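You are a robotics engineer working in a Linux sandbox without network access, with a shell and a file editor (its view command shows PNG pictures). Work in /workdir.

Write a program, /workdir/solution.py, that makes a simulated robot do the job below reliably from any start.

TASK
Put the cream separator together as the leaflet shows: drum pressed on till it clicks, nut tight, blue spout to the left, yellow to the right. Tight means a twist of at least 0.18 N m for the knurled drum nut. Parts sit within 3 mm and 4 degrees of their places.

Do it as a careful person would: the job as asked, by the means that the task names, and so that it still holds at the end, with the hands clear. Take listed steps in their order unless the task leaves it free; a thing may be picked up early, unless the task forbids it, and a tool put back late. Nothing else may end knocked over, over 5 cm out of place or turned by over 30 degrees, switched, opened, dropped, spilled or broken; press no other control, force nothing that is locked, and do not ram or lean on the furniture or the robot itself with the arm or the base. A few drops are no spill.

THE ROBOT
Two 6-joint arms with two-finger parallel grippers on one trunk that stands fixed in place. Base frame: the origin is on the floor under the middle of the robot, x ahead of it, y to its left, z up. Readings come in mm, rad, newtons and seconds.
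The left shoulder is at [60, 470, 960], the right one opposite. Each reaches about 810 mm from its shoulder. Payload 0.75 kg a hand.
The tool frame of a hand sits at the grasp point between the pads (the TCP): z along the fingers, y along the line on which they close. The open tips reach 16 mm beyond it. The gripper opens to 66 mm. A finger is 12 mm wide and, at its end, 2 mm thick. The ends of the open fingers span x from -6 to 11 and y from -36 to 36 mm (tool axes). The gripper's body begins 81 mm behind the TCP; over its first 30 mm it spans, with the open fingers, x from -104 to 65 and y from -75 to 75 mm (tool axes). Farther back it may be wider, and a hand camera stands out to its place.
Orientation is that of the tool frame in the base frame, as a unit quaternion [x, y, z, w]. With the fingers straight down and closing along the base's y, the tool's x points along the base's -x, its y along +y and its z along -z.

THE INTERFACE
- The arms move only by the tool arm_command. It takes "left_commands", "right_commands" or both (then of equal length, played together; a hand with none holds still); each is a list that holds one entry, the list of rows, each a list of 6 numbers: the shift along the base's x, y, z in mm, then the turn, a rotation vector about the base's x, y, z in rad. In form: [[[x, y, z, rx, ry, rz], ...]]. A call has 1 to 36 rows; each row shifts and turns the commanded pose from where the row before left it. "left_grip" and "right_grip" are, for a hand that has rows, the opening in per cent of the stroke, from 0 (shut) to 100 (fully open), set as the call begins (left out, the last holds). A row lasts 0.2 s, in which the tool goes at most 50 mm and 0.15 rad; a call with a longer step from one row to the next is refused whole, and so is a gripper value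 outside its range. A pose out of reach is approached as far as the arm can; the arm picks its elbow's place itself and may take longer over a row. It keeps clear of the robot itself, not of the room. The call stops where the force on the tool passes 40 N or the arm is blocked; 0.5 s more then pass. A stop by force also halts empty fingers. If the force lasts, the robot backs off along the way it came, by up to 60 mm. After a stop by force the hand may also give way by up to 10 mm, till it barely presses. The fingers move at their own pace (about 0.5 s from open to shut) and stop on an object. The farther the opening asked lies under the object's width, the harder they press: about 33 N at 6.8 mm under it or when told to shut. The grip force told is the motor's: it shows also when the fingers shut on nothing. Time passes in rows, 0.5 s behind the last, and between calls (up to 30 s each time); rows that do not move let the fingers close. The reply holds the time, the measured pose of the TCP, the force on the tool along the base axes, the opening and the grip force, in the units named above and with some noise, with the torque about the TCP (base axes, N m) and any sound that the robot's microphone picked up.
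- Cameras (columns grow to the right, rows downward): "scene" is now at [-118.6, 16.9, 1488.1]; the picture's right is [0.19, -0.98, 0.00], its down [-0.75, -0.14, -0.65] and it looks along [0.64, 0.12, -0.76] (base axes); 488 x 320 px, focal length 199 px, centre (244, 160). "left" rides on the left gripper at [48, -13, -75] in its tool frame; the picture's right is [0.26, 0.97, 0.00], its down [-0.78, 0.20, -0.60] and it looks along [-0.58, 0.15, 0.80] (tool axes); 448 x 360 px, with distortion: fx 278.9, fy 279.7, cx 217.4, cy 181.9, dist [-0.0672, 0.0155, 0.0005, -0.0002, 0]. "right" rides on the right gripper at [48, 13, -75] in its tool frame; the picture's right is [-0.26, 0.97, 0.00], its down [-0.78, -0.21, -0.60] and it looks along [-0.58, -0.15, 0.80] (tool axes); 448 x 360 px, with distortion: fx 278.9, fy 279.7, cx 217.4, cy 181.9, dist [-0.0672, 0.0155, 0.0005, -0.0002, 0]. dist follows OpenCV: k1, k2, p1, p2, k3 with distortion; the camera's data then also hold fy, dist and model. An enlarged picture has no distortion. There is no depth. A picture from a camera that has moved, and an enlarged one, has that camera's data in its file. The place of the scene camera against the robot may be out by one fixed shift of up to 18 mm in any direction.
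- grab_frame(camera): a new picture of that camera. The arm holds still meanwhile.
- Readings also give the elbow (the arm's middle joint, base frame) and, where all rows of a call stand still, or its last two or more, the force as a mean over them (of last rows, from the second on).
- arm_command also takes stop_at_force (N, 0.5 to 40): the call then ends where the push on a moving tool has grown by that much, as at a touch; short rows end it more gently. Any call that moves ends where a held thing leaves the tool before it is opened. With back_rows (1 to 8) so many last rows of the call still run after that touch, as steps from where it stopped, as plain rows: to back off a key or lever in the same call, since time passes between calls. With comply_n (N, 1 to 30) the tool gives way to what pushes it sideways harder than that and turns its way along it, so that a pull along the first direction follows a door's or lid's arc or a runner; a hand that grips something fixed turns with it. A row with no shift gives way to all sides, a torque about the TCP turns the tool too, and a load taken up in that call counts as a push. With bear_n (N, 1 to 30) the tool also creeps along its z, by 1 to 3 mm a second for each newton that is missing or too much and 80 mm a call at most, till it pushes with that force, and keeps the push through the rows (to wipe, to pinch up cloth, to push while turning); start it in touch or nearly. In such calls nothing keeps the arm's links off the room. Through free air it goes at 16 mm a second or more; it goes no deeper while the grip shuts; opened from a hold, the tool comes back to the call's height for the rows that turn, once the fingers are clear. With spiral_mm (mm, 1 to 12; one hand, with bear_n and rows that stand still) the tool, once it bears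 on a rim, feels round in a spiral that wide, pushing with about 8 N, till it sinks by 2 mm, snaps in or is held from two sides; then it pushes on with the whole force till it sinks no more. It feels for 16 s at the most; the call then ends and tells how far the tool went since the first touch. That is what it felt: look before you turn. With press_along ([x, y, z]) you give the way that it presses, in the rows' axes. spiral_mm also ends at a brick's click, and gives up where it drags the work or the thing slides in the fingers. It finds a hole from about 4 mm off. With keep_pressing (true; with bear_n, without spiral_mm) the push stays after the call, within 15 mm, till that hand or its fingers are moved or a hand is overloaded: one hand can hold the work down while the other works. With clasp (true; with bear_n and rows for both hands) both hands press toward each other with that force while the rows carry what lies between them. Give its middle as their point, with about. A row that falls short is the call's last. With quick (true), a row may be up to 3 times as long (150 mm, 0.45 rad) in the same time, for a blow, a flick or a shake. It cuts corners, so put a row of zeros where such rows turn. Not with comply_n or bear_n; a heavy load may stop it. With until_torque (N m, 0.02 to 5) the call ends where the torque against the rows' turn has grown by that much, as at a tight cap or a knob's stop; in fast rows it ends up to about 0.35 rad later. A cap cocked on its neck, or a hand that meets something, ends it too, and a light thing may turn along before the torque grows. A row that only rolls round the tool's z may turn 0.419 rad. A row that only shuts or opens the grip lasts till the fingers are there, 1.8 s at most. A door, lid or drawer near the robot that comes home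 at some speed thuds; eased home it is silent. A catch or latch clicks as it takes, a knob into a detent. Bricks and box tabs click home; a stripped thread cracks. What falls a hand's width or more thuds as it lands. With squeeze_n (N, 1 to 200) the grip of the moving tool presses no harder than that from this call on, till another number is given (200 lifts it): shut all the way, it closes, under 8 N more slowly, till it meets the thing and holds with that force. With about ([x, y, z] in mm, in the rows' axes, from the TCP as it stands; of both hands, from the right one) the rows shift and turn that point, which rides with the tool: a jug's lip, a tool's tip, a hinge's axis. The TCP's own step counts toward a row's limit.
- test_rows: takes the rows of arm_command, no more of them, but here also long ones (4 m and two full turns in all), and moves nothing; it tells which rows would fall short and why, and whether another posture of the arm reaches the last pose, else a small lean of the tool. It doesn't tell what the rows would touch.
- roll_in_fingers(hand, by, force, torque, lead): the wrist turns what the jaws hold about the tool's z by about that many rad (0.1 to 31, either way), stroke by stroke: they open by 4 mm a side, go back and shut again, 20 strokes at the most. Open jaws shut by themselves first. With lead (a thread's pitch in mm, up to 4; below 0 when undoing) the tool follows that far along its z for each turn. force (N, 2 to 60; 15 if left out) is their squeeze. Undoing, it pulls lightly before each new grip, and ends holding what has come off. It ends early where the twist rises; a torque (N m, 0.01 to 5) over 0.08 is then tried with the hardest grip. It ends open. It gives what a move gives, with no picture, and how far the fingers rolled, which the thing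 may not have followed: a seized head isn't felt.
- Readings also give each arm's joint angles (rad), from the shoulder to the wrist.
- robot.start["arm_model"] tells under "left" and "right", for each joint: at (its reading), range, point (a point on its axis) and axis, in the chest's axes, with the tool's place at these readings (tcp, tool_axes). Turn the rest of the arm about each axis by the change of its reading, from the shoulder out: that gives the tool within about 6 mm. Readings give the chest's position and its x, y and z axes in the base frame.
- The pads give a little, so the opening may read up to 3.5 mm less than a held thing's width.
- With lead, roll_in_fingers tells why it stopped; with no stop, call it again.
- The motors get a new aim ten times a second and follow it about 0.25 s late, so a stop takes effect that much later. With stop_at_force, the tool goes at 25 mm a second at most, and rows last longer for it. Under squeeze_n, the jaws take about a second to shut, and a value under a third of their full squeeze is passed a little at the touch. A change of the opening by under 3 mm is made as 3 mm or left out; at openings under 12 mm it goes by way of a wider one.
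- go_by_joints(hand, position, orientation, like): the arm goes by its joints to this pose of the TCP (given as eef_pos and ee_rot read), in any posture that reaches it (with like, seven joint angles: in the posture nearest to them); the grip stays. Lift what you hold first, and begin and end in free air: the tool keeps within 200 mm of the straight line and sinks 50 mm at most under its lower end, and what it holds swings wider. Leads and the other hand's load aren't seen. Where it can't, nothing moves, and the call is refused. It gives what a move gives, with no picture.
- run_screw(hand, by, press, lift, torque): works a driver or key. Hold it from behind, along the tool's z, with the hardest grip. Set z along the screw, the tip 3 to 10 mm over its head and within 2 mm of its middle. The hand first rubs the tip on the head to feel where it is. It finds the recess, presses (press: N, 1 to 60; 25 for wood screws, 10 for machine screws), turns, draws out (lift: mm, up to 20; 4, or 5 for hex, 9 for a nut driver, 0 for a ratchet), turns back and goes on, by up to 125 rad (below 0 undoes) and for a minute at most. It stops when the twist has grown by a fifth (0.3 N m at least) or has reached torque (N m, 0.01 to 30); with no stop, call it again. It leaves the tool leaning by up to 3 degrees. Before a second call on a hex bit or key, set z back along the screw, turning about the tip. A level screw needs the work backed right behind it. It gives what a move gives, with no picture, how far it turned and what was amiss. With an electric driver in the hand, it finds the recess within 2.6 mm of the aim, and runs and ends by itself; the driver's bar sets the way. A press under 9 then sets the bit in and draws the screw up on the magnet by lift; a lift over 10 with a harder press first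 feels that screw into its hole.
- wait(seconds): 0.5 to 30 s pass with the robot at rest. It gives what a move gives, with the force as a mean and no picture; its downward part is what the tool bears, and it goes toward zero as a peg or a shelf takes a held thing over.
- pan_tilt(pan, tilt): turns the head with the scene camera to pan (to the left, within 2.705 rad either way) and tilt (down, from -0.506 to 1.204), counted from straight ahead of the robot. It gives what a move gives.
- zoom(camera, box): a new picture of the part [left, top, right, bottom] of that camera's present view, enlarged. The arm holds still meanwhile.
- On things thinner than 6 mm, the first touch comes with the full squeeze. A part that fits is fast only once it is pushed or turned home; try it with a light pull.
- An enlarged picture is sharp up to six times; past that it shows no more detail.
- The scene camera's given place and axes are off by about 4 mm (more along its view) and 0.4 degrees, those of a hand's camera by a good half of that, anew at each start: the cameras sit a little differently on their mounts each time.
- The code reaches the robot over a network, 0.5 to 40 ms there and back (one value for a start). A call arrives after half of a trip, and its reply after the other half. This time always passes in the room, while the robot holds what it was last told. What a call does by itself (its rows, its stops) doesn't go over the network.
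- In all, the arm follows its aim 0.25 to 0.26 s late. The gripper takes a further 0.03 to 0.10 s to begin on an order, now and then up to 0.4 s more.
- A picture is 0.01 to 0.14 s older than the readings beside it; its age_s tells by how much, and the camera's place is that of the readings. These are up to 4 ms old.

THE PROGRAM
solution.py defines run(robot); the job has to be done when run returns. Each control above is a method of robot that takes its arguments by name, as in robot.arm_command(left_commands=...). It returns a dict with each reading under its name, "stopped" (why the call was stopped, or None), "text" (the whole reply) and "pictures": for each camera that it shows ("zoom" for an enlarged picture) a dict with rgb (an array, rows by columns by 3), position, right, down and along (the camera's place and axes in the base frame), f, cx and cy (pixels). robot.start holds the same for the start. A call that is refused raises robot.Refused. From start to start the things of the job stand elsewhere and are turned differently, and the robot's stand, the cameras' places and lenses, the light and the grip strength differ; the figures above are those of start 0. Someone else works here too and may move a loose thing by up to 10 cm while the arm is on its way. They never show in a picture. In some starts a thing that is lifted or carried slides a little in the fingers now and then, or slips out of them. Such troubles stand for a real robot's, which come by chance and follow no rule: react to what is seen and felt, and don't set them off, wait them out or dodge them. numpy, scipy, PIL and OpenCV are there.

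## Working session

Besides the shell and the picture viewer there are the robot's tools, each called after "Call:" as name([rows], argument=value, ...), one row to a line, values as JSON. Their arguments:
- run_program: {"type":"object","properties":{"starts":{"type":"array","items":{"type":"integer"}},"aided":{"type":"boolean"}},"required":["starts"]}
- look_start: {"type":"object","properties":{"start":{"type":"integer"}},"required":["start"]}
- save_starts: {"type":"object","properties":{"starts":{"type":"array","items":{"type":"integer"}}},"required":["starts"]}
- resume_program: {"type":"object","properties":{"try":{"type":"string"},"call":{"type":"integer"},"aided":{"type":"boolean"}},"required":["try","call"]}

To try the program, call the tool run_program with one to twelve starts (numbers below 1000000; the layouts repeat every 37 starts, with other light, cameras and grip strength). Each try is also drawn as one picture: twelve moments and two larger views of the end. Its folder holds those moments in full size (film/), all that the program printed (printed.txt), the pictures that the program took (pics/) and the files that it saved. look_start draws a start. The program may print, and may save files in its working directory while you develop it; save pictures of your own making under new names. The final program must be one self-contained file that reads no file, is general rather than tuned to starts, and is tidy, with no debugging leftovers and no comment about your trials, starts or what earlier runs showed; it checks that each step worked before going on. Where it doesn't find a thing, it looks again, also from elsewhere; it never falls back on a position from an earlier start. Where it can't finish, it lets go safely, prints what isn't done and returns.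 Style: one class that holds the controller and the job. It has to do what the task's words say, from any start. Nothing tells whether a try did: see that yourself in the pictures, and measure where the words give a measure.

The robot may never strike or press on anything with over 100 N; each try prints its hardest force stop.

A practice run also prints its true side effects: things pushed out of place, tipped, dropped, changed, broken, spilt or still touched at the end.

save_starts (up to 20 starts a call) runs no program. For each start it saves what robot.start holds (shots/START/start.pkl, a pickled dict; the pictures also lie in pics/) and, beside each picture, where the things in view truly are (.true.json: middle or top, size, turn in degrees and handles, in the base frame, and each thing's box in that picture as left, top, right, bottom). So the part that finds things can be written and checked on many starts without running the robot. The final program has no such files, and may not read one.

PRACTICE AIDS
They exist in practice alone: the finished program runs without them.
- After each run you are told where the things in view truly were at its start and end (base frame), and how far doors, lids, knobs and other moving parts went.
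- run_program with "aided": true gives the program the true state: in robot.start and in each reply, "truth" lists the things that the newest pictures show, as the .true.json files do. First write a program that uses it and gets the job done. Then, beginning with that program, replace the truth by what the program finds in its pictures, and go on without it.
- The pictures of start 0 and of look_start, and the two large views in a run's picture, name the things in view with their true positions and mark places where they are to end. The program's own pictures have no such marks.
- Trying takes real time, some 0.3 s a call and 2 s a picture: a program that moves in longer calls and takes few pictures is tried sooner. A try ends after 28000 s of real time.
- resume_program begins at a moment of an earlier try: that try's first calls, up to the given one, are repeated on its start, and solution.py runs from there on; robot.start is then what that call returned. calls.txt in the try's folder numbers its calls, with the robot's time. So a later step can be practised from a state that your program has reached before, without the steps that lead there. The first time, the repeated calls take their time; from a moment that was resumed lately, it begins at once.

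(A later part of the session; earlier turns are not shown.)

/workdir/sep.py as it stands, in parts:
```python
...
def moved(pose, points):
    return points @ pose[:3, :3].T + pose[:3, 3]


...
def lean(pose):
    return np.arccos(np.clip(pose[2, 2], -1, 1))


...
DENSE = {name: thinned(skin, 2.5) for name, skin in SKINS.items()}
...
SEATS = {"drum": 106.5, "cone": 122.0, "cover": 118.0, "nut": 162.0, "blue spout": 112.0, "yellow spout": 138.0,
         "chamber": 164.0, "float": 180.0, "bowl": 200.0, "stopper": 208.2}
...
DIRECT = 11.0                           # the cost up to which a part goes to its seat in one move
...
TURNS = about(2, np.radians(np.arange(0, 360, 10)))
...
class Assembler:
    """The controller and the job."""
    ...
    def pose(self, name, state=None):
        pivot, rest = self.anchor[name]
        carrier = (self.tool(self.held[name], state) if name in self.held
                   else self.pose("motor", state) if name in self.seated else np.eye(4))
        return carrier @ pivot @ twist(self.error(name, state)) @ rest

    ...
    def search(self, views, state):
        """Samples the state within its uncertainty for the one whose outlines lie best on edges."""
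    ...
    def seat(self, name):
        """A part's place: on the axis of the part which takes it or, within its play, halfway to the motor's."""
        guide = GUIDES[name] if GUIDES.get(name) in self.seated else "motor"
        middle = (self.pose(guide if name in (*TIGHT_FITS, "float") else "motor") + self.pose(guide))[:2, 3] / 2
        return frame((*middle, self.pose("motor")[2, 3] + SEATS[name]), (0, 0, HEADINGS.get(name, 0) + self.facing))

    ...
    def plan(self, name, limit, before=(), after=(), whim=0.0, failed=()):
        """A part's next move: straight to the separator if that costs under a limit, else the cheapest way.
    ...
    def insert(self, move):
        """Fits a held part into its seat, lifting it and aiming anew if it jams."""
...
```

```bash
cd /workdir; cat src/e_state.py src/h_motion.py; cat t39.py; ls runs | grep -E "start(35|72|109|146|183|220)$"
```

```text
class Assembler:
    """The controller and the job."""

    def __init__(self, robot):
        self.robot = robot
        self.random = np.random.default_rng(0)
        keys = ["scene", *itertools.product(SIDE, ARM_ERRORS), *SHAPES]
        self.slot = {key: slice(6 * i, 6 * i + 6) for i, key in enumerate(keys)}
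        self.state = np.zeros(6 * len(keys))
        self.cov = np.diag(np.r_[SCENE_ERROR, np.tile(np.ravel(list(ARM_ERRORS.values())), 2),
                                 np.zeros(6 * len(SHAPES))] ** 2)
        self.anchor = {}        # part -> (frame that its error counts in, its pose in that frame)
        self.held = {}          # part -> hand
        self.seated = []        # parts that ride with the motor
        self.facing = 0.0       # how far the separator's left and right are turned from the robot's
        self.handled = set()    # parts that may have fallen over
        self.move = None        # the move during which a hand grips something
        self.clicks = 0
        self.read(robot.start)
        self.looked_from = dict(self.q)
        self.plain = {}         # camera -> (a plain picture, the camera's place on what carries it)
        for hand in SIDE:
            pic = picture(hand, robot.start["pictures"][hand])
            self.plain[hand] = pic, inv(self.reading[hand]) @ pic.given
        self.aim = {}           # hand -> the pose last commanded
        self.trim = {}          # hand -> the step that is added to its commands
        self.start_afresh(SIDE)

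    # ------------------------------------------------------------ what is believed

    def read(self, reply):
        self.now = reply
        self.clicks += any(sound in str(reply.get("heard")) for sound in ("snap", "click"))
        self.reading = {hand: frame(reply[hand + "_eef_pos"],
                                    Rotation.from_quat(reply[hand + "_ee_rot"]).as_rotvec()) for hand in SIDE}
        self.q = {hand: joint_angles(inv(frame(SHOULDERS[hand])) @ self.reading[hand]) for hand in SIDE}

    def error(self, key, state=None):
        return (self.state if state is None else state)[self.slot[key]]

    def links(self, hand, q=None, state=None):
        """The true poses of an arm's links at the given joint readings."""
        base = frame(SHOULDERS[hand]) @ twist(self.error((hand, "base"), state))
        links = [base @ link for link in link_frames(
            (self.q[hand] if q is None else q) + self.error((hand, "joints"), state))]
        return links[:5] + [links[5] @ twist(self.error((hand, "slack"), state))]

    def tool(self, hand, state=None):
        return self.links(hand, state=state)[5]

    def solve(self, hand, tools):
        """The joint readings at which the tool truly has the given poses."""
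        base = frame(SHOULDERS[hand]) @ twist(self.error((hand, "base")))
        q = joint_angles(inv(base) @ tools @ inv(twist(self.error((hand, "slack")))))
        q[..., 2] = np.where(q[..., 2] < ELBOW_BEND + 0.1, 0, q[..., 2])
        return q - self.error((hand, "joints"))

    def camera(self, pic, state=None):
        if pic.camera == "scene":
            return pic.given @ twist(self.error("scene", state))
        return (self.tool(pic.camera, state) @ inv(self.reading[pic.camera]) @ pic.given
                @ twist(self.error((pic.camera, "mount"), state)))

    def pose(self, name, state=None):
        pivot, rest = self.anchor[name]
        carrier = (self.tool(self.held[name], state) if name in self.held
                   else self.pose("motor", state) if name in self.seated else np.eye(4))
        return carrier @ pivot @ twist(self.error(name, state)) @ rest

    def assume(self, name, pose, spread, hand=None):
        """Begins a new belief about a part: resting, or riding with a hand (spread in tool axes)."""
        self.forget(name)
        if hand:
            self.held[name] = hand
            self.anchor[name] = np.eye(4), inv(self.tool(hand)) @ pose
        else:
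            pivot = frame(moved(pose, SHAPES[name][0].centre))
            self.anchor[name] = pivot, inv(pivot) @ pose
        self.cov[self.slot[name], self.slot[name]] = np.diag(np.square(spread))

    def count_as_seated(self, name, pose=None):
        pose = inv(self.pose("motor")) @ (self.pose(name) if pose is None else pose)
        if name in WIDE:
            pose = frame((*pose[:2, 3], SEATS[name]), (0, 0, yaw(pose)))
        self.assume(name, pose, RESTING)
        self.seated.append(name)

    def covered(self, name):
        """Whether another part has been set on this one."""
        return any(GUIDES.get(other) == name for other in self.seated)

    def forget(self, name):
        self.seated = [other for other in self.seated if other != name]
        self.held.pop(name, None)
        self.anchor.pop(name, None)
        self.state[self.slot[name]] = self.cov[self.slot[name]] = self.cov[:, self.slot[name]] = 0

    def arm_bodies(self, hand, q=None, width=None):
        """The bodies of an arm with their poses, the two fingers first."""
        links = self.links(hand, q)
        half = (self.now[hand + "_gripper_width"] if width is None else width) / 2
        fingers = [(FINGER, links[5] @ np.diag([1, side, 1, 1]) @ frame((0, half, 0))) for side in (1, -1)]
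        return (fingers + [(body, links[5]) for body in PALM + [CAMERA_CASE[hand]]]
                + [(ARM_LINK, links[1]), (ARM_LINK, links[2])])

    def obstacles(self, pic, state=None):
        """Everything that may hide something from a picture's camera."""
        found = [entry for name in self.anchor if name != "board"
                 for entry in as_obstacles(SHAPES[name], self.pose(name, state))]
        for hand in SIDE:
            shift = np.eye(4) if state is None else self.tool(hand, state) @ inv(self.tool(hand))
            bodies = self.arm_bodies(hand)[:2 if hand == pic.camera else None]
            found += [(body, inv(shift @ pose), 2.5 if body is FINGER else 5.0) for body, pose in bodies]
        return found

    # ------------------------------------------------------------ moving

    def command_for(self, hand, q, sense=0.0, push=0.0):
        """The pose to command so that the soft joints, moving in a sense, rest at q and push down."""
        links = link_frames(q)
        weight, effort = weight_torques(links), joint_torques(links, links[5][:3, 3], -push * UP)
        play = JOINT_PLAY + (0, 0.001 * abs(weight[1]), 0, 0, 0, 0)
        sense = np.clip(sense + effort / 0.1, -1, 1)
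        tool = link_frames(q + JOINT_GIVE * (effort - weight) + play * sense)[5]
        return stepped(frame(SHOULDERS[hand]) @ tool, self.trim[hand])

    def start_afresh(self, hands):
        """Takes the commanded poses to be those that hold the arms where they rest."""
        for hand in hands:
            self.trim[hand] = np.zeros(6)
            self.aim[hand] = self.command_for(hand, self.q[hand])

    def send(self, hand, poses, **options):
        """Plays commanded poses as rows; tells whether they all ran."""
        rows = []
        for pose in poses:
            step = step_between(self.aim[hand], pose)
            count = int(max(norm(step[:3]) / 48, norm(step[3:]) / 0.145)) + 1
            rows += [(step / count).tolist()] * count
            self.aim[hand] = pose
        for first in range(0, len(rows), 36):
            self.read(self.robot.arm_command(**{hand + "_commands": [rows[first:first + 36]]}, **options))
            if self.now["stopped"]:
                self.start_afresh(SIDE)
                return False
            if "out of reach" in self.now["text"]:
                self.read(self.robot.arm_command(**{hand + "_commands": [np.zeros((4, 6)).tolist()]}))
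                self.start_afresh([hand])
                return False
        return True

    def learn(self, hand, q):
        """Trims the commands by a share of what the arm has missed a posture by, unless something holds it back."""
        miss = step_between(self.reading[hand], frame(SHOULDERS[hand]) @ link_frames(q)[5])
        if np.dot(self.now[hand + "_contact_force"], unit(miss[:3])) > -12:
            self.trim[hand] = self.trim[hand] + 0.3 * miss / max(1, norm(miss[:3]) / 8, norm(miss[3:]) / 0.025)

    def drive(self, hand, path, speed=30.0, push=0.0, learn=True, **options):
        """Follows joint angles from where the arm is, at so many mm a row, easing in and out."""
        fine = [self.q[hand]]
        for q in path:
            fine += list(np.linspace(fine[-1], q, int(abs(q - fine[-1]).max() / 0.05) + 2)[1:])
        tools = [link_frames(q)[5] for q in fine]
        steps = np.array([untwist(inv(a) @ b) for a, b in zip(tools, tools[1:])])
        way = np.r_[0, np.cumsum(np.maximum(norm(steps[:, :3], axis=1) / speed, norm(steps[:, 3:], axis=1) / 0.11))]
        count = int(way[-1]) + (3 if way[-1] > 1.5 else 2)
        pace = np.minimum(np.minimum(np.arange(count), np.arange(count)[::-1]) + 1, 3)
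        marks = np.cumsum(pace) / pace.sum() * way[-1]
        poses, last, sense = [], fine[0], np.zeros(6)
        for q in np.stack([np.interp(marks, way, column) for column in np.transpose(fine)], 1):
            sense = np.clip(sense + (q - last) / (0.001, 0.001, 0.002, 0.003, 0.003, 0.004), -1, 1)
            poses.append(self.command_for(hand, q, sense, push))
            last = q
        done = self.send(hand, poses, **options)
        if done and learn:
            self.learn(hand, fine[-1])
        return done

    def grip(self, hand, opening, relax=True, **options):
        """Sets the fingers, as a rule after taking the pull off the joints so that these don't slip meanwhile."""
        if relax:
            self.send(hand, [self.command_for(hand, self.q[hand])])
        self.send(hand, [self.aim[hand]] * 3, **{hand + "_grip": min(100 * opening / STROKE, 100)}, **options)
        return self.now[hand + "_gripper_width"]

    def line(self, hand, start, end):
        """Joint angles along a straight move of the tool, or None if it leaves the joints' ranges."""
        step = untwist(inv(start) @ end)
        shares = np.linspace(0, 1, int(norm(step[:3]) / 8 + norm(step[3:]) / 0.1) + 2)[1:]
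        path = self.solve(hand, np.array([start @ twist(share * step) for share in shares]))
        return list(path) if within_range(path, 0.08).all() else None

    def slide(self, hand, tool, speed=12.0, **options):
        """Moves the tool straight to a pose."""
        path = self.line(hand, self.tool(hand), tool)
        return path is not None and self.drive(hand, path, speed, **options)

    def settle(self, hand, tool, sideways=0.8, upright=2.0):
        """Corrects until the tool is at a pose, within so many mm; tells whether it got near."""
        def miss():
            now = self.tool(hand)
            return norm(np.r_[(now - tool)[:3, 3] / (sideways, sideways, upright), untwist(inv(tool) @ now)[3:] / 0.02])

        for tolerance in (1, 1, 1, 1.2, 1.4, 1.7):
            if miss() < tolerance or not self.slide(hand, tool):
                break
        return miss() < 3

    # ------------------------------------------------------------ keeping clear

    def terrain(self, hand=None, without=None, extra=()):
        """Height maps of all that stands in a hand's way, with a narrow and a wide margin."""
        spots = MAP_CORNER + MAP_CELL * (np.indices(MAP_SHAPE).transpose(1, 2, 0) + 0.5)
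        heights = np.where(spots[..., 0] < TRUNK_FRONT, TRUNK_TOP, self.ground(spots)).astype(np.float32)
        clouds = [moved(self.pose(name), SKINS[name]) for name in self.anchor
                  if name not in (without, "board") and self.held.get(name, "") != hand]
        if hand:
            clouds += self.arm_points(OTHER[hand])
        points = np.vstack(clouds + list(extra))
        np.maximum.at(heights, map_cells(points), points[:, 2].astype(np.float32))
        return Record(narrow=cv2.dilate(heights, np.ones((3, 3))) + 1.0,
                      wide=cv2.dilate(heights, cv2.getStructuringElement(cv2.MORPH_ELLIPSE, (15, 15))) + 12.0)

    def arm_points(self, hand, q=None):
        """Clouds of points that lie round an arm."""
        return [moved(pose, body.skin) + shift for body, pose in self.arm_bodies(hand, q)
                for shift in ((8, 8, 8), (8, -8, 8), (-8, 8, 8), (-8, -8, 8))]

    def hand_points(self, hand, width):
        """Points on a hand in tool axes, with the part that it holds."""
        finger = FINGER.skin + (0, width / 2, 0)
        palm = [body.skin + 3 * unit(body.skin - body.centre) for body in PALM + [CAMERA_CASE[hand]]]
        return np.vstack([finger, finger * (1, -1, 1)] + palm)

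    def clearance(self, hand, q, points, heights):
        """How far the given points of the tool and the forearm stay above a height map."""
        links = self.links(hand, q)
        points = np.vstack([moved(links[5], points), moved(links[2], ARM_LINK.skin)])
        return (points[:, 2] - heights[map_cells(points)]).min()

    def route(self, hand, goal, opening):
        """A clear path to the joint angles: straight, or by way of raised ends."""
        if abs(goal - self.q[hand]).max() < 0.02:
            return [goal]
        terrain = self.terrain(hand)
        points = np.vstack([self.hand_points(hand, opening)] + [
            moved(inv(self.tool(hand)) @ self.pose(name), SPARSE[name]) for name in self.held
            if self.held[name] == hand])

        def exits(q):
            tool = self.links(hand, q)[5]
            homeward = unit(np.r_[SHOULDERS[hand][:2] - tool[:2, 3], 0])
            floor = min(0, self.clearance(hand, q, points, terrain.narrow)) - 0.5
            for rise, back in EXITS:
                for aside in (0, 25, -25, 70, -70):
                    path = self.line(hand, tool, frame(rise * UP + back * homeward + aside * np.cross(UP, homeward))
                                     @ tool)
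                    if (path is not None and self.clearance(hand, path[-1], points, terrain.wide) > 0
                            and all(self.clearance(hand, p, points, terrain.narrow) > floor for p in path)):
                        yield rise + back + 4 * abs(aside), path
                        break

        def free(a, b):
            return all(self.clearance(hand, q, points, terrain.wide) > 0
                       for q in np.linspace(a, b, int((abs(b - a) @ (60, 50, 35, 20, 20, 12))) + 2))

        pairs = sorted(itertools.product(exits(self.q[hand]), exits(goal)), key=lambda pair: pair[0][0] + pair[1][0])
        here, there = (np.r_[q[0], PARKED[hand][1:]] for q in (self.q[hand], goal))
        for detour in ([], [there], [PARKED[hand]], [here, there]):
            for (_, out), (_, back) in pairs:
                stops = [out[-1], *detour, back[-1]]
                if all(free(a, b) for a, b in zip(stops, stops[1:])):
                    return out + detour + back[::-1] + [goal]
        return None

    def travel(self, hand, goal, opening=None):
        """Takes a hand to the joint angles through free air; an empty one changes its opening there."""
        width = self.now[hand + "_gripper_width"]
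        path = self.route(hand, goal, width if opening is None else opening)
        if path is None:
            return False
        if opening is not None and abs(opening - width) > 2:
            self.grip(hand, opening, relax=False)
        return self.drive(hand, path)

    def park(self, hand):
        return abs(self.q[hand] - PARKED[hand]).max() < 0.1 or self.travel(hand, PARKED[hand])

    def park_both(self):
        for hand in SIDE:
            self.park(hand)

from t25 import *
def loadov(f):
    pre,pics,name=pickle.load(open(f,'rb')); d=pickle.loads(pre); a=Assembler.__new__(Assembler); vars(a).update(d)
    P=[]
    for p in pics:
        g=p['given']; sh=dict(position=g[:3,3],right=g[:3,0],down=g[:3,1],along=g[:3,2],rgb=p['rgb'],f=p['focal'][0],fy=p['focal'][1],cx=p['centre'][0]+.5,cy=p['centre'][1]+.5,dist=list(p['bend'])); P.append(picture(p['camera'],sh))
    return a,P,name
if __name__=='__main__':
  for f,n in(('runs/044_start88/ov/0915.pkl',None),('runs/044_start88/ov/0644.pkl','blue spout'),('runs/044_start88/ov/0676.pkl','blue spout')):
    a,P,name=loadov(f); name=n or name; t=time.time()
    q=a.look(name,[],RESTING,NUDGED,NUDGED,more=P,with_tube=True); print(name,q,np.degrees(yaw(a.pose(name))),a.misfit(name,a.rest(name)),time.time()-t)
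013_start35
043_start72
047_start183
```

```bash
cd /workdir; cat dev.py; ls runs/047_start183 runs/047_start183/ov | head -60; grep -n -i "stopper" runs/047_start183/log.txt | cut -c1-200 | head -50; grep -n -i "plan" runs/043_start72/log.txt | grep stopper | cut -c1-200
```

```text
"""dev wrapper: logging, overlays, checkpoints"""
import sys,os,time,pickle,traceback; sys.path.insert(0,'/workdir')
import numpy as np,cv2
from PIL import Image
import sep
from sep import *
np.set_printoptions(precision=2,suppress=True,linewidth=220)
NAMES={'separator motor':'motor','separator drum':'drum','dividing cone':'cone','drum cover':'cover','knurled drum nut':'nut','skim milk spout':'blue spout','cream spout':'yellow spout','float chamber':'chamber','milk float':'float','separator bowl':'bowl','milk stopper':'stopper','dairy board':'board'}
LOG=open('log.txt','w') if os.path.basename(os.getcwd())!='workdir' else sys.stdout
def log(*a): print(*a,file=LOG,flush=True)
class Spy:
    def __init__(s,robot,n=0): s.r=robot; s.n=n; s.start=robot.start; s.Refused=robot.Refused; s.truth={}; s.rec=[]; s.note(robot.start)
    def note(s,r):
        for t in r.get('truth') or []:
            if t['name'] in NAMES: s.truth[NAMES[t['name']]]=t
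    def __getattr__(s,k):
        f=getattr(s.r,k)
        def g(**kw):
            s.n+=1; t=time.time(); r=f(**kw); s.note(r); r['real']=time.time()-t
            s.rec.append((s.n,k,kw,{a:b for a,b in r.items() if a not in('pictures','truth','arm_model')}))
            extra=[l for l in r['text'].split('\n') if not l.startswith(('t:','left_','right_','chest','head')) and 'joints allow' not in l and not l.startswith('stops so far')] if k not in('zoom','grab_frame') else []
            if r.get('stopped') or extra: log(f'   !{s.n} {k}',r.get('stopped'),' | '.join(extra)[:300])
            return r
        return g
def ov(a,pic,views):
    im=pic.rgb.copy(); sc=1 if im.shape[1]>600 else 2
    im=cv2.resize(im,None,fx=sc,fy=sc,interpolation=cv2.INTER_CUBIC)
    for v in views:
        if v.pic is pic:
            for p in (a.traced(v,a.state)[0]+.5)*sc-.5: cv2.circle(im,tuple(np.round(p*16).astype(int)),14,(0,255,0) if v.quality>MATCHED else (255,0,0),-1,cv2.LINE_AA,4)
    return im
def fmt(u): return '[%.1f %.1f %.1f|%.1f %.1f %.1f]'%(*u[:3],*np.degrees(u[3:]))
class Dev(Assembler):
    quiet=0; shots=0
    def rel(s,n):
        P=s.pose(n); M=s.pose('motor'); a=P[:3,2]
        return '(%.1f %.1f %.1f tilt %.1f %.1f%s)'%(*(P-M)[:3,3],np.degrees(np.arcsin(a[0])),np.degrees(np.arcsin(a[1])),'' if n in ROUND else ' yaw %.1f'%np.degrees(np.arctan2(P[1,0],P[0,0])))
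    def err(s,n):
        T=s.robot.truth
        if n not in T or 'motor' not in T: return ''
        L=SKINS[n]; c=moved(s.pose(n),(L.max(0)+L.min(0))/2); o=np.array([*T['motor']['centre'][:2],758])-s.pose('motor')[:3,3]
        return 'err%s tt%s'%((c+o-T[n]['centre']).round(1),T[n]['tilt'])
    def match(s,pics,name):
        pre=pickle.dumps(s.pack()); s._v=[]; q=super().match(pics,name); n=s.robot.n; tag=f'{n:04d}'
        while os.path.exists(f'ov/{tag}.pkl'): tag+='b'
        os.makedirs('ov',exist_ok=True); pickle.dump((pre,[{**{k:getattr(p,k) for k in('camera','given','rgb','bend','focal','centre')}} for p in pics],name),open(f'ov/{tag}.pkl','wb'))
        for p in pics: Image.fromarray(ov(s,p,s._v)).save(f'ov/{tag}_{p.camera}.jpg',quality=88)
        log(f' {tag} match {name} q'+'/'.join('%.2f'%x for x in q),' '.join(p.camera[0].upper()+':'+','.join(f'{v.name[:3]}{v.quality*100:.0f}'+(f'/{len(v.points)}' if v.name==name else '') for v in s._v if v.pic is p and (v.name==name or v.quality<.5)) for p in pics),s.rel(name) if name in s.anchor else '',s.err(name) if name in s.anchor else '')
        return q
    def fit(s,pics,names):
        s._v=super().fit(pics,names); return s._v
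    def find(s,name,*a,**k):
        t=time.time(); e=super().find(name,*a,**k); log(f' {s.robot.n} find {name} {e:.1f} {time.time()-t:.0f}s',s.rel(name) if e and 'motor' in s.anchor else '',s.err(name) if e and 'motor' in s.anchor else ''); return e
    def drive(s,hand,path,*a,**k):
        r=super().drive(hand,path,*a,**k); want=s.links(hand,path[-1])[5]; T=s.tool(hand)
        log(f'  {s.robot.n} drive {hand[0]} {len(path)}{"" if r else " FAILED"} miss',fmt(np.r_[(T-want)[:3,3],untwist(T@inv(want))[3:]]),'F',np.round(s.now[hand+'_contact_force']).astype(int),'w%.1f'%s.now[hand+'_gripper_width'],k or ''); return r
    def grip(s,hand,opening,**k):
        w=super().grip(hand,opening,**k); log(f'  {s.robot.n} grip {hand[0]} {opening:.0f} -> {w} f{s.now[hand+"_grasp_force"]}'); return w
    def route(s,*a,**k):
        t=time.time(); r=super().route(*a,**k)
        if r is None or time.time()-t>2: log('  route',a[0],r is not None,'%.1fs'%(time.time()-t))
        return r
    def plan(s,name,*a,**k):
        t=time.time(); m=super().plan(name,*a,**k)
        if m is None: log('PLAN',name,None)
        else:
            T=s.pose(name)@m.tool if name in s.anchor else m.tool; G=m.goal@m.hold; f=lambda T:np.degrees(np.arccos(-T[2,2]))
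            log(f'PLAN {name} {m.hand} w{m.kind.width:.0f} tilt {f(T):.0f}->{f(G):.0f} final {m.final} cost {m.cost:.1f} {time.time()-t:.1f}s')
        return m
    def transfer(s,m):
        s.checkpoint(m.name[:3]+str(s.robot.n)); r=super().transfer(m); log('TRANSFER',m.name,r,s.misfit(m.name,s.rest(m.name)) if m.name in s.anchor and m.final else ''); tr(s,m.name); return r
    def motor_heading(s):
        r=super().motor_heading(); log('HEADING %.1f'%np.degrees(r)); tr(s,'nut'); return r
    def turn_nut(s,st,*a):
        r=super().turn_nut(st,*a); T=s.robot.truth
        o=OTHER[st.hand]; log('STROKE',a,r,'h%.1f'%(s.pose('nut')-s.pose('motor'))[2,3],*([f"rel {(T['nut']['yaw']-T['motor']['yaw'])%360:.0f} z{T['nut']['centre'][2]:.0f} motor {T['motor']['centre'][:2]} {T['motor']['yaw']:.0f}"] if 'nut' in T and 'motor' in T else []),'helper',np.round(s.now[o+'_contact_force']).astype(int),(s.tool(o)-s.pose('motor'))[:3,3].round(1)); return r
    def inspect(s,l):
        r=super().inspect(l); log('INSPECT',r); est(s); return r
    def put_right(s): s.checkpoint('right'); return super().put_right()
    def tighten(s): s.checkpoint('tighten'); return super().tighten()
    def astray(s,p):
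        r=super().astray(p)
        if r: log(f' {s.robot.n} ASTRAY',r,[(v.name[:3],round(v.quality,2),len(v.points)) for v in s._v if v.name in r]); os.makedirs('ov',exist_ok=True); Image.fromarray(ov(s,p,s._v)).save(f'ov/{s.robot.n:04d}_astray.jpg',quality=85)
        return r
    def pack(s): return {k:v for k,v in vars(s).items() if k not in('robot','_v','plain')}
    def checkpoint(s,tag):
        s.read(s.robot.wait(seconds=0.5)); log(f'CHECKPOINT {tag} call {s.robot.n}')
        pickle.dump((s.pack(),s.plain,s.robot.n,s.robot.truth),open(f'ck_{tag}.pkl','wb'))
def _wrap(k):
    def f(s,*a,**kw):
        r=getattr(Assembler,k)(s,*a,**kw)
        if not r or k in('press',): log(f' {s.robot.n} {k.upper()}',r)
        return r
    setattr(Dev,k,f)
for k in('take_positions','bear_down','approach','take','lift','finish','bring','align','lower','press','insert','put_back','search_for','watch','travel','settle'): _wrap(k)
def start(robot,cls=Dev,resume=None):
    if resume is None: return cls(Spy(robot))
    d,plain,n,truth=pickle.load(open(resume,'rb')); a=cls.__new__(cls); vars(a).update(d); a.plain=plain; a.robot=Spy(robot,n); a.robot.truth={**truth,**a.robot.truth}; a.read(robot.start); return a
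def guarded(a,f):
    t=time.time()
    try: f(a)
    except Exception: log(traceback.format_exc()); print('CRASH',traceback.format_exc()[-400:])
    pickle.dump(a.robot.rec,open('rec.pkl','wb')); R=a.robot.rec; T=[e[3]['t'] for e in R if 't' in e[3]] or [0]; log('END calls',a.robot.n,'real %.0fs sim %.0fs cpu %.0fs'%(time.time()-t,T[-1]-T[0],time.process_time()),{k:(sum(e[1]==k for e in R),round(sum(e[3]['real'] for e in R if e[1]==k))) for k in {e[1] for e in R}})
def tr(a,n):
    T=a.robot.truth
    if n not in T or 'motor' not in T: return
    M=np.array([*T['motor']['centre'][:2],758]); t=T[n]; L=SKINS[n]
    P=frame(t['centre'],(0,0,np.radians(t['yaw'])))@frame(-(L.max(0)+L.min(0))/2)
    log('TRUE',n,(P[:3,3]-M).round(1),'yaw',t['yaw'],'tilt',t['tilt'],'foot',np.array(t['foot_top_z'])-758,'motor',T['motor']['centre'],T['motor']['yaw'])

def est(a):
    ns=[n for n in STACK if n in a.seated]; T=a.robot.truth
    log('EST',*[f"{n[:3]}{a.off_axis(n).round(1)}"+('' if n in ROUND else '%.1f'%np.degrees(np.arctan2(*a.pose(n)[1::-1,0]))) for n in ns])
    if 'motor' in T: log('TRU',*[f"{n[:3]}{np.subtract(T[n]['centre'],T['motor']['centre'])[:2]-(0,{'blue spout':40,'yellow spout':-33}.get(n,0))}{T[n]['yaw']:.0f}/{T[n]['centre'][2]:.0f}" for n in ns if n in T],'motor',T['motor']['centre'][:2],T['motor']['yaw'])
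runs/047_start183:
calls.txt
ck_blu607.pkl
ck_bow831.pkl
ck_bow888.pkl
ck_bow924.pkl
ck_bow961.pkl
ck_cha722.pkl
ck_con81.pkl
ck_cov133.pkl
ck_dru36.pkl
ck_flo786.pkl
ck_nut184.pkl
ck_right.pkl
ck_sto1015.pkl
ck_sto572.pkl
ck_tighten.pkl
ck_yel667.pkl
film
film.png
log.txt
ov
pics
printed.txt
rec.pkl
solution.py

runs/047_start183/ov:
0010.pkl
0010_scene.jpg
0012.pkl
0012_left.jpg
0014.pkl
0014_left.jpg
0016.pkl
0016_left.jpg
0019.pkl
0019_right.jpg
0021.pkl
0021_right.jpg
0023.pkl
0023_right.jpg
0040.pkl
0040_right.jpg
0042.pkl
0042_right.jpg
0044.pkl
0044_right.jpg
0048.pkl
0048_right.jpg
0056.pkl
0056_left.jpg
0056_right.jpg
0056_scene.jpg
0062.pkl
0062_left.jpg
0062_right.jpg
0062_scene.jpg
0075.pkl
0075_left.jpg
15: 10 find stopper 2.5 6s (121.7 -8.0 -8.0 tilt -0.0 0.0 yaw 90.7) err[-0.3 -0.   0.1] tt0
30:PLAN stopper right w12 tilt 70->70 final True cost 11.1 5.9s
456:PLAN stopper None
457:PLAN stopper right w12 tilt 50->50 final False cost 14.7 2.3s
461: 0576 match stopper q0.99/0.75 R:hol45,sto99/24,sto75/82 (121.6 -6.0 -8.2 tilt 0.1 -0.1 yaw 91.2) err[-0.3 -0.1 -0.1] tt0
463: 0578 match stopper q0.99/0.80 R:sto99/27,sto80/88 (121.4 -5.6 -8.1 tilt 0.1 -0.0 yaw 91.0) err[-0.5  0.4  0. ] tt0
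465: 0580 match stopper q1.00/0.65 R:bow36,sto100/27,sto65/82 (121.3 -5.3 -8.0 tilt 0.1 -0.1 yaw 90.9) err[-0.6  0.6  0.1] tt0
470: 0586 match stopper q0.98/0.73 R:sto98/29,sto73/22 (124.2 -5.6 5.9 tilt -0.3 0.4 yaw 73.0) err[-0.1  0.8 -0.1] tt1
473: 0591 match stopper q0.75/0.74 S:boa41,flo37,sto87/12 L:sto70/117,sto72/32 R:sto95/28,sto69/21 (-191.7 272.5 12.5 tilt 0.2 -0.0 yaw 59.1) err[-0.5  0.4  0.6] tt0
475: 0595 match stopper q0.79/0.72 S:boa42,flo38,sto70/12 L:sto75/128,sto76/35 R:cha30,sto98/28,sto68/22 (-190.6 270.0 -0.0 tilt 0.2 0.5 yaw 59.3) err[-1.4  0.4  0.1] tt1
478: 0601 match stopper q0.74/0.78 S:boa42,bow25,cha40,flo38,sto79/23 L:sto69/130,sto78/82 R:cha31,sto100/25,sto76/82 (-188.3 268.7 -0.0 tilt 0.4 0.0 yaw 59.2) err[-0.9 -0.2  0.1] tt0
479:TRANSFER stopper True 
480:TRUE stopper [-187.   269.    -0.1] yaw -121.0 tilt 0 foot [  0. 104.] motor [515.0, -77.0, 820.0] -90.0
733:PLAN stopper right w12 tilt 45->45 final True cost 1.3 0.7s
738: 1020 match stopper q0.99/0.87 R:sto99/24,sto87/90 (-188.0 268.9 0.5 tilt -0.0 -0.1 yaw 59.3) err[-1.  -0.2  0.6] tt0
740: 1022 match stopper q1.00/0.87 R:sto100/27,sto87/94 (-188.2 268.9 0.6 tilt -0.1 -0.1 yaw 59.3) err[-1.3 -0.2  0.7] tt0
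742: 1024 match stopper q0.99/0.80 R:sto99/30,sto80/100 (-188.5 268.8 0.7 tilt -0.1 -0.0 yaw 59.3) err[-1.6 -0.3  0.8] tt0
749: 1032 match stopper q1.00/0.71 R:sto100/32,sto71/30 (-187.4 269.5 14.6 tilt -0.3 -0.6 yaw 58.5) err[-2.6 -1.   0.7] tt0
757: 1046 match stopper q0.75/0.68 S:sto78/78,sto73/22 L:sto69/97,sto71/28 R:sto79/28,sto58/25 S:sto77/42,sto77/12 L:sto79/44,sto59/11 (-1.0 0.3 232.0 tilt -0.1 -0.6 yaw 90.2) err[-0.  -1.3  0.1] tt0
759: 1052 match stopper q0.77/0.67 S:sto85/78,sto71/22 L:sto73/97,sto75/28 R:sto81/29,sto57/25 S:sto69/42,sto65/12 L:sto76/44,sto67/11 (-0.2 -0.8 231.9 tilt -0.1 -0.3 yaw 90.1) err[ 0.7 -1.1 -0. ] tt0
761: 1058 match stopper q0.79/0.67 S:sto78/79,sto80/25 L:sto80/63,sto71/31 R:sto86/29,sto46/25 S:sto73/37,sto80/12 L:sto80/31,sto58/11 (-0.7 -1.5 220.5 tilt -0.4 0.7 yaw 89.9) err[-0.  -0.8 -0.4] tt1
763: 1064 match stopper q0.80/0.67 S:sto77/76,sto72/25 L:sto85/61,sto74/31 R:sto85/29,sto52/24 S:sto76/37,sto70/11 L:sto79/29,sto64/11 (-0.4 -1.1 218.7 tilt -0.6 0.5 yaw 89.8) err[ 0.1 -0.6 -0.2] tt1
765: 1070 match stopper q0.82/0.68 S:sto80/74,sto84/24 L:sto85/50,sto71/31 R:sto88/28,sto54/24 S:sto76/36,sto74/10 L:sto83/23,sto52/11 (0.1 -0.7 213.7 tilt -0.6 0.1 yaw 90.3) err[ 0.5 -0.6 -0.2] tt1
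767: 1076 match stopper q0.87/0.69 S:sto85/60,sto71/22 L:sto89/39,sto76/33 R:sto85/28,sto55/24 S:sto84/28,sto88/10 L:sto92/18,sto53/11 (-0.0 -1.1 208.0 tilt -0.4 0.2 yaw 90.3) err[ 0.6 -0.9  0.1] tt1
769: 1082 match stopper q0.86/0.74 S:sto85/60,sto80/22 L:sto90/39,sto78/33 R:sto84/28,sto60/24 S:sto83/28,sto78/10 L:sto88/18,sto71/11 (-0.2 -1.1 207.9 tilt -0.2 0.1 yaw 90.4) err[ 0.6 -1.   0. ] tt0
774: 1091 match stopper q0.86/0.73 S:sto85/74,sto73/50 L:sto89/41,sto71/82 R:sto99/20,sto73/82 S:sto83/34,sto74/24 L:sto75/21,sto72/28 (-0.4 -1.3 208.2 tilt -0.3 -0.1 yaw 89.8) err[ 0.3 -0.4  0.3] tt0
775:TRANSFER stopper True [0.37 0.04 0.33 0.  ]
776:TRUE stopper [ -1.   -1.  207.9] yaw -91.0 tilt 0 foot [208. 312.] motor [515.0, -77.0, 820.0] -90.0
785: 1113 match stopper q0.86/0.77 S:sto86/62,sto76/50 L: R: S:sto85/28,sto78/24 L:hol36 R: (-0.4 -1.4 208.2 tilt -0.1 -0.1 yaw 89.5) err[ 0.5 -0.5  0.3] tt0
30:PLAN stopper right w12 tilt 70->70 final True cost 10.7 1.3s
464:PLAN stopper right w12 tilt 80->80 final True cost 11.8 1.5s
673:PLAN stopper right w12 tilt 80->80 final True cost 11.8 1.8s
```

```bash
cd /workdir; cat > t60.py <<'E'
import sys,glob,re,pickle,time; sys.path.insert(0,'/workdir')
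from sep import *
np.set_printoptions(precision=1,suppress=True,linewidth=200)
def load(f):
    d,plain,n,truth=pickle.load(open(f,'rb')); a=Assembler.__new__(Assembler); vars(a).update(d); a.plain=plain; return a
def firsts():
    out={}
    for r in sorted(glob.glob('runs/04[3-8]_start*')):
        cks=[(int(re.search(r'(\d+)\.pkl',f).group(1)),f) for f in glob.glob(r+'/ck_*.pkl') if re.search(r'\d\.pkl',f)]
        if cks and min(cks)[0]<100: out[int(r.split('start')[1])%37]=min(cks)[1]
    return out
if __name__=='__main__':
  F=firsts(); part=int(sys.argv[1])
  for lay in sorted(F)[part::2]:
    a=load(F[lay])
    if 'stopper' not in a.anchor: print(lay,'nostopper'); continue
    stack=[moved(a.seat(n),DENSE[n]) for n in list(SEATS)[:-1]]; res=[]
    for m in (0,6,12):
        wide=[p+m*w for p in stack for w in TURNS[::9,:3,0]]
        late=a.plan('stopper',DIRECT,wide,stack); res.append('None' if late is None else '%.1f%s'%(late.cost,'F' if late.final else 's'))
    early=a.plan('stopper',0,(),stack)
    print(lay,F[lay],(a.pose('stopper')-a.pose('motor'))[:3,3],'lean %.0f'%np.degrees(lean(a.pose('stopper'))),res,'early',early and round(early.cost,1),flush=True)
E
export OMP_NUM_THREADS=1; (python t60.py 0 > /tmp/o0 2>&1 & python t60.py 1 > /tmp/o1 2>&1; wait); cat /tmp/o0 /tmp/o1 | sort -n
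```

```text
0 runs/045_start74/ck_dru36.pkl [130.5  81.9  -8.1] lean 0 ['None', 'None', 'None'] early 14.2
1 runs/047_start149/ck_sto30.pkl [ 28.5 127.7   6.5] lean 80 ['None', 'None', 'None'] early 23.5
2 runs/045_start76/ck_dru36.pkl [122.6 -45.8  -8. ] lean 0 ['15.2F', '19.0F', '19.0F'] early 14.8
3 runs/048_start188/ck_dru36.pkl [122.1 145.4  -8.2] lean 0 ['12.8s', '12.9s', '12.7s'] early 12.7
4 runs/045_start78/ck_dru36.pkl [130.2  89.8  -8.2] lean 0 ['5.2F', '5.2F', '5.2F'] early 12.2
5 runs/047_start153/ck_sto30.pkl [107.5 125.2  -0.1] lean 0 ['None', 'None', 'None'] early 17.9
6 runs/046_start117/ck_dru36.pkl [120.6 137.1  -8.1] lean 0 ['13.0s', '13.7s', '13.7s'] early 13.0
7 runs/047_start155/ck_sto30.pkl [ 31.9 114.1  -0. ] lean 0 ['None', 'None', 'None'] early 10.9
8 runs/045_start82/ck_sto30.pkl [ 55.2 121.5  -0.2] lean 0 ['None', 'None', 'None'] early 10.9
9 runs/047_start157/ck_dru36.pkl [ 62.4 167.2   0.1] lean 0 ['4.7F', '4.7F', '4.7F'] early 10.7
10 runs/048_start195/ck_dru36.pkl [  64.3 -107.1   -0.1] lean 0 ['7.8F', '7.8F', '16.0s'] early 10.9
11 runs/046_start122/ck_dru36.pkl [ 87.6 114.4  -0.1] lean 0 ['15.5s', '22.8s', '22.8s'] early 11.8
12 runs/045_start86/ck_dru36.pkl [ 54.9 119.2  -0. ] lean 0 ['14.1F', '14.1F', '14.1F'] early 11.6
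13 runs/045_start87/ck_sto30.pkl [ 39.4 116.5  -0.2] lean 0 ['None', 'None', 'None'] early 11.9
14 runs/047_start162/ck_sto30.pkl [136.4  63.2  -8.4] lean 0 ['None', 'None', 'None'] early 16.1
15 runs/045_start89/ck_sto30.pkl [126.3  73.2  -8.1] lean 0 ['None', 'None', 'None'] early 14.0
16 runs/047_start164/ck_sto30.pkl [105.4 -79.3  -0.3] lean 0 ['None', 'None', 'None'] early 20.4
17 runs/047_start165/ck_dru36.pkl [141.8 178.3   2.3] lean 93 ['None', 'None', 'None'] early None
18 runs/048_start203/ck_dru36.pkl [117.8 129.8  -8.2] lean 0 ['4.3F', '4.3F', '4.3F'] early 12.1
19 runs/046_start130/ck_dru36.pkl [ 96.2 152.6  -0.1] lean 0 ['9.7F', '9.7F', '9.7F'] early 10.9
20 runs/047_start168/ck_dru36.pkl [ 13.1 183.6   0. ] lean 0 ['16.3s', '16.6s', '16.4s'] early 16.3
21 runs/048_start206/ck_dru36.pkl [131.5 152.4  -8.3] lean 0 ['11.9s', '14.2s', '14.2s'] early 11.9
22 runs/044_start96/ck_sto30.pkl [137.3  -0.9  -8.1] lean 0 ['None', 'None', 'None'] early 23.0
23 runs/048_start208/ck_dru36.pkl [131.7 138.2  -8.2] lean 0 ['5.5F', '5.5F', '5.5F'] early 12.4
24 runs/044_start98/ck_dru36.pkl [ 80.6 119.4  -0.2] lean 0 ['4.2F', '4.2F', '4.2F'] early 11.2
25 runs/048_start210/ck_dru36.pkl [ 18.5 163.8  12.4] lean 94 ['41.0s', '38.4s', 'None'] early 38.3
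26 runs/048_start211/ck_dru36.pkl [120.  150.7  -8. ] lean 0 ['12.5s', '12.6s', '12.7s'] early 12.5
27 runs/048_start212/ck_dru36.pkl [130.   78.2  -8.2] lean 0 ['4.9F', '4.9F', '6.7F'] early 15.0
28 runs/048_start213/ck_sto30.pkl [ 13.5 136.3  -0.1] lean 0 ['24.2s', 'None', 'None'] early 11.8
29 runs/046_start140/ck_dru36.pkl [119.4 174.8  -8. ] lean 0 ['10.7s', '10.7s', '10.8s'] early 10.6
30 runs/047_start178/ck_dru36.pkl [126.2 138.3  -7.9] lean 0 ['15.7s', '15.9s', '15.8s'] early 15.4
31 runs/044_start105/ck_dru36.pkl [128.4 -59.4  -7.9] lean 0 ['12.1F', '12.4F', '14.0F'] early 11.6
32 runs/048_start217/ck_dru36.pkl [ 91.3 126.3   0.1] lean 0 ['3.0F', '3.0F', '3.0F'] early 11.8
33 runs/048_start218/ck_dru36.pkl [123.8 128.2  -8.1] lean 0 ['16.8s', 'None', 'None'] early 13.7
34 runs/044_start108/ck_sto30.pkl [127.2  31.2  -8.1] lean 0 ['None', 'None', 'None'] early 21.4
35 runs/047_start183/ck_dru36.pkl [122.2  -8.   -8.2] lean 0 ['11.1F', 'None', 'None'] early 12.8
36 runs/048_start221/ck_dru36.pkl [130.6 165.4  -8.2] lean 0 ['7.1F', '7.1F', '7.1F'] early 11.1
```

```bash
cd /workdir; cat src/c_pictures.py | head -150; grep -n "def unhidden" -A28 src/*.py | head -60
```

```text
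# ---------------------------------------------------------------- pictures

def picture(camera, shot):
    """A camera's picture with its lens data and a field that holds the direction of its edges."""
    given = frame(shot["position"], Rotation.from_matrix(
        np.c_[shot["right"], shot["down"], shot["along"]]).as_rotvec())
    rgb = np.ascontiguousarray(shot["rgb"][..., :3])
    tones = np.sqrt(rgb.astype(np.float32) / 255 + 0.02)
    tones = cv2.GaussianBlur(2 * tones - tones.mean(2, keepdims=True), (0, 0), 0.8)
    smooth = cv2.GaussianBlur(tones, (0, 0), 0.6)
    slope = (cv2.Sobel(smooth, -1, 1, 0) + 1j * cv2.Sobel(smooth, -1, 0, 1)) / 8
    field = (slope ** 2).sum(2)
    power, across = abs(field), np.angle(field) / 2
    rows, columns = np.indices(power.shape, np.float32)
    noise = np.sqrt(np.median(power[power > 0])) if power.any() else 1.0
    for side in (1, -1):
        field *= power >= cv2.remap(power, columns + side * np.cos(across), rows + side * np.sin(across),
                                    cv2.INTER_LINEAR)
    return Record(camera=camera, given=given, rgb=rgb, tones=tones, noise=noise, blurred={},
                  field=(field / (power + (4 * noise) ** 2)).astype(np.complex64),
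                  size=np.array(power.shape[::-1]), bend=shot.get("dist", (0, 0))[:2],
                  focal=np.array([shot["f"], shot.get("fy", shot["f"])]),
                  centre=np.array([shot["cx"], shot["cy"]]) - 0.5)


def project(pic, points):
    flat = points[..., :2] / np.maximum(points[..., 2:], 1)
    square = np.minimum((flat ** 2).sum(-1, keepdims=True), 2)
    return flat * (1 + pic.bend[0] * square + pic.bend[1] * square ** 2) * pic.focal + pic.centre


def in_picture(pic, points):
    pixels = project(pic, points)
    return (points[:, 2] > 25) & ((pixels > 3) & (pixels < pic.size - 4)).all(1)


def trace(pic, camera, points, tangents):
    """Pixels of outline points, the outline's normals there, and the pixels' rate per mm of shift."""
    local = moved(inv(camera), points)
    pixels = project(pic, local)
    rates = np.stack([project(pic, local + 0.01 * axis) - pixels for axis in camera[:3, :3]], -1) / 0.01
    along = unit((rates @ tangents[..., None])[..., 0])
    return pixels, along[:, ::-1] * (1, -1), rates


def agreement(pic, pixels, normals, blur):
    """How well edges run along outlines, summed over their points; pixels is points x 2 x trials."""
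    if blur not in pic.blurred:
        pairs = pic.field.view(np.float32).reshape(pic.field.shape + (2,))
        field = (cv2.GaussianBlur(pairs, (0, 0), blur) * np.float32(2.5 * blur)).view(np.complex64)[..., 0]
        field[[0, -1]] = field[:, [0, -1]] = 0
        pic.blurred[blur] = (field / np.maximum(abs(field), 1)).ravel()
    columns, rows = ((pixels[:, k] + 0.5).astype(np.int32).clip(0, pic.size[k] - 1) for k in (0, 1))
    wanted = ((normals[:, 0] - 1j * normals[:, 1]) ** 2).astype(np.complex64)
    return (wanted @ pic.blurred[blur][rows * pic.size[0] + columns]).real


def nearest_edges(pic, pixels, normals, reach):
    """The distance along each normal to the likeliest edge, and how clear that edge is."""
    offsets = np.arange(-int(reach) - 2, int(reach) + 2.01, 0.5)
    line = pixels[:, None] + offsets[:, None] * normals[:, None]
    aside = 1.5 * normals[:, None, ::-1] * (1, -1)
    before, middle, after = (cv2.remap(pic.tones, (line + k * aside).astype(np.float32), None, cv2.INTER_LINEAR,
                                       borderMode=cv2.BORDER_REPLICATE) for k in (-1, 0, 1))
    profile = (before + middle + after) / 3
    slope = norm(profile[:, 2:] - profile[:, :-2], axis=2)
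    left, peak, right, offsets = slope[:, :-2], slope[:, 1:-1], slope[:, 2:], offsets[2:-2]
    crosswise = norm(after - before, axis=2)[:, 2:-2] / 3
    clear = peak / (peak + 4 * pic.noise) * (
        (peak >= left) & (peak > right) & (peak > 2.5 * pic.noise) & (peak > 2 * crosswise))
    best = np.arange(len(pixels)), (clear * np.exp(-(offsets / reach) ** 2)).argmax(1)
    shift = 0.25 * (left[best] - right[best]) / (left[best] - 2 * peak[best] + right[best] - 1e-9)
    return offsets[best[1]] + shift.clip(-0.25, 0.25), clear[best]


def unhidden(points, eye, obstacles):
    seen = np.ones(len(points), bool)
    for body, to_body, margin in obstacles:
        if seen.any():
            seen[seen] = ~hides(body, moved(to_body, points[seen]), moved(to_body, eye), margin)
    return seen


def as_obstacles(bodies, pose):
    return [(body, inv(pose @ body.place), 0.0) for body in bodies]


def visible_outline(pic, camera, bodies, pose, obstacles, spacing=5):
    """The outline points of a part that a camera sees, and their tangents, in the part's axes."""
    eye, found = moved(inv(pose), camera[:3, 3]), []
    for body in bodies:
        step = spacing * norm(eye - moved(body.place, body.centre)) / pic.focal[0]
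        points, tangents, normals = outline(body, moved(inv(body.place), eye), step)
        found.append(np.c_[moved(body.place, points), tangents @ body.place[:3, :3].T,
                           moved(body.place, points + 0.4 * normals)])
    found = np.vstack(found)
    found = found[in_picture(pic, moved(inv(camera) @ pose, found[:, :3]))]
    found = found[unhidden(moved(pose, found[:, 6:]), camera[:3, 3], obstacles)]
    return found[:, :3], found[:, 3:6]


src/c_pictures.py:76:def unhidden(points, eye, obstacles):
src/c_pictures.py-77-    seen = np.ones(len(points), bool)
src/c_pictures.py-78-    for body, to_body, margin in obstacles:
src/c_pictures.py-79-        if seen.any():
src/c_pictures.py-80-            seen[seen] = ~hides(body, moved(to_body, points[seen]), moved(to_body, eye), margin)
src/c_pictures.py-81-    return seen
src/c_pictures.py-82-
src/c_pictures.py-83-
src/c_pictures.py-84-def as_obstacles(bodies, pose):
src/c_pictures.py-85-    return [(body, inv(pose @ body.place), 0.0) for body in bodies]
src/c_pictures.py-86-
src/c_pictures.py-87-
src/c_pictures.py-88-def visible_outline(pic, camera, bodies, pose, obstacles, spacing=5):
src/c_pictures.py-89-    """The outline points of a part that a camera sees, and their tangents, in the part's axes."""
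src/c_pictures.py-90-    eye, found = moved(inv(pose), camera[:3, 3]), []
src/c_pictures.py-91-    for body in bodies:
src/c_pictures.py-92-        step = spacing * norm(eye - moved(body.place, body.centre)) / pic.focal[0]
src/c_pictures.py-93-        points, tangents, normals = outline(body, moved(inv(body.place), eye), step)
src/c_pictures.py-94-        found.append(np.c_[moved(body.place, points), tangents @ body.place[:3, :3].T,
src/c_pictures.py-95-                           moved(body.place, points + 0.4 * normals)])
src/c_pictures.py-96-    found = np.vstack(found)
src/c_pictures.py-97-    found = found[in_picture(pic, moved(inv(camera) @ pose, found[:, :3]))]
src/c_pictures.py-98-    found = found[unhidden(moved(pose, found[:, 6:]), camera[:3, 3], obstacles)]
src/c_pictures.py-99-    return found[:, :3], found[:, 3:6]
src/c_pictures.py-100-
src/c_pictures.py-101-
```

```bash
cd /workdir; for r in $(ls -d runs/04*_start{17,54,91,128,165,202} 2>/dev/null); do echo == $r; grep -E "PLAN stopper|TRANSFER stopper|find stopper|TRUE stopper" $r/log.txt | cut -c1-170; tail -2 $r/printed.txt | cut -c1-150; done
```

```text
== runs/044_start91
 10 find stopper 2.7 29s (139.3 178.4 2.8 tilt 67.5 22.2 yaw 112.3) err[-1.6  0.1 -0.9] tt93
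PLAN stopper None
PLAN stopper None
PLAN stopper None
PLAN stopper None
PLAN stopper left w9 tilt 42->42 final False cost 20.4 4.0s
TRANSFER stopper True 
TRUE stopper [-165.    75.   -43.1] yaw -30.0 tilt 93 foot [-4. 21.] motor [513.0, 75.0, 820.0] -90.0
PLAN stopper left w44 tilt 43->50 final True cost 2.8 0.5s
TRANSFER stopper True [0.18 0.28 0.39 0.  ]
TRUE stopper [  0.    0.  207.9] yaw -89.0 tilt 0 foot [208. 312.] motor [513.0, 75.0, 820.0] -90.0
The separator is put together.
== runs/046_start128
 10 find stopper 1.3 5s (141.1 178.2 3.2 tilt 67.8 22.0 yaw 112.1) err[ 0.3 -0.3 -0.5] tt93
PLAN stopper None
PLAN stopper None
PLAN stopper None
PLAN stopper None
 886 find stopper 0.0 1s  
 889 find stopper 0.0 1s  
 892 find stopper 0.0 3s  
 895 find stopper 0.0 2s  
 898 find stopper 0.0 2s  
 901 find stopper 0.0 1s  
 904 find stopper 0.0 1s  
 907 find stopper 0.0 3s  
 910 find stopper 0.0 1s  
 988 find stopper 1.8 1s (141.2 177.0 2.4 tilt 67.6 22.3 yaw 112.3) err[ 0.4 -0.2 -0.8] tt93
PLAN stopper left w9 tilt 42->42 final False cost 20.3 2.4s
TRANSFER stopper True 
TRUE stopper [-141.   168.   -43.1] yaw -31.0 tilt 93 foot [-4. 21.] motor [515.0, 76.0, 820.0] -90.0
PLAN stopper left w44 tilt 23->70 final True cost 3.7 0.3s
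TRANSFER stopper True [2.99 1.02 0.51 0.  ]
TRUE stopper [ -1.   -3.  207.9] yaw -91.0 tilt 0 foot [208. 312.] motor [515.0, 76.0, 820.0] -90.0
PLAN stopper left w44 tilt 45->45 final True cost 1.7 0.4s
TRANSFER stopper True [0.68 0.19 0.28 0.  ]
TRUE stopper [ -1.    0.  207.9] yaw -90.0 tilt 1 foot [208. 312.] motor [515.0, 76.0, 820.0] -90.0
The separator is put together.
== runs/047_start165
 10 find stopper 2.6 5s (141.3 178.1 2.5 tilt 67.6 22.2 yaw 112.3) err[ 0.4 -0.1 -0.9] tt93
PLAN stopper None
PLAN stopper None
PLAN stopper None
PLAN stopper None
PLAN stopper left w9 tilt 42->42 final False cost 20.5 4.7s
TRANSFER stopper True 
TRUE stopper [-164.    71.   -43.1] yaw -30.0 tilt 93 foot [-4. 21.] motor [515.0, 77.0, 820.0] -90.0
PLAN stopper left w44 tilt 38->55 final True cost 3.0 0.8s
TRANSFER stopper True [0.21 0.74 0.26 0.  ]
TRUE stopper [ -1.   -1.  207.9] yaw -87.0 tilt 1 foot [208. 313.] motor [515.0, 77.0, 820.0] -90.0
The separator is put together.
```

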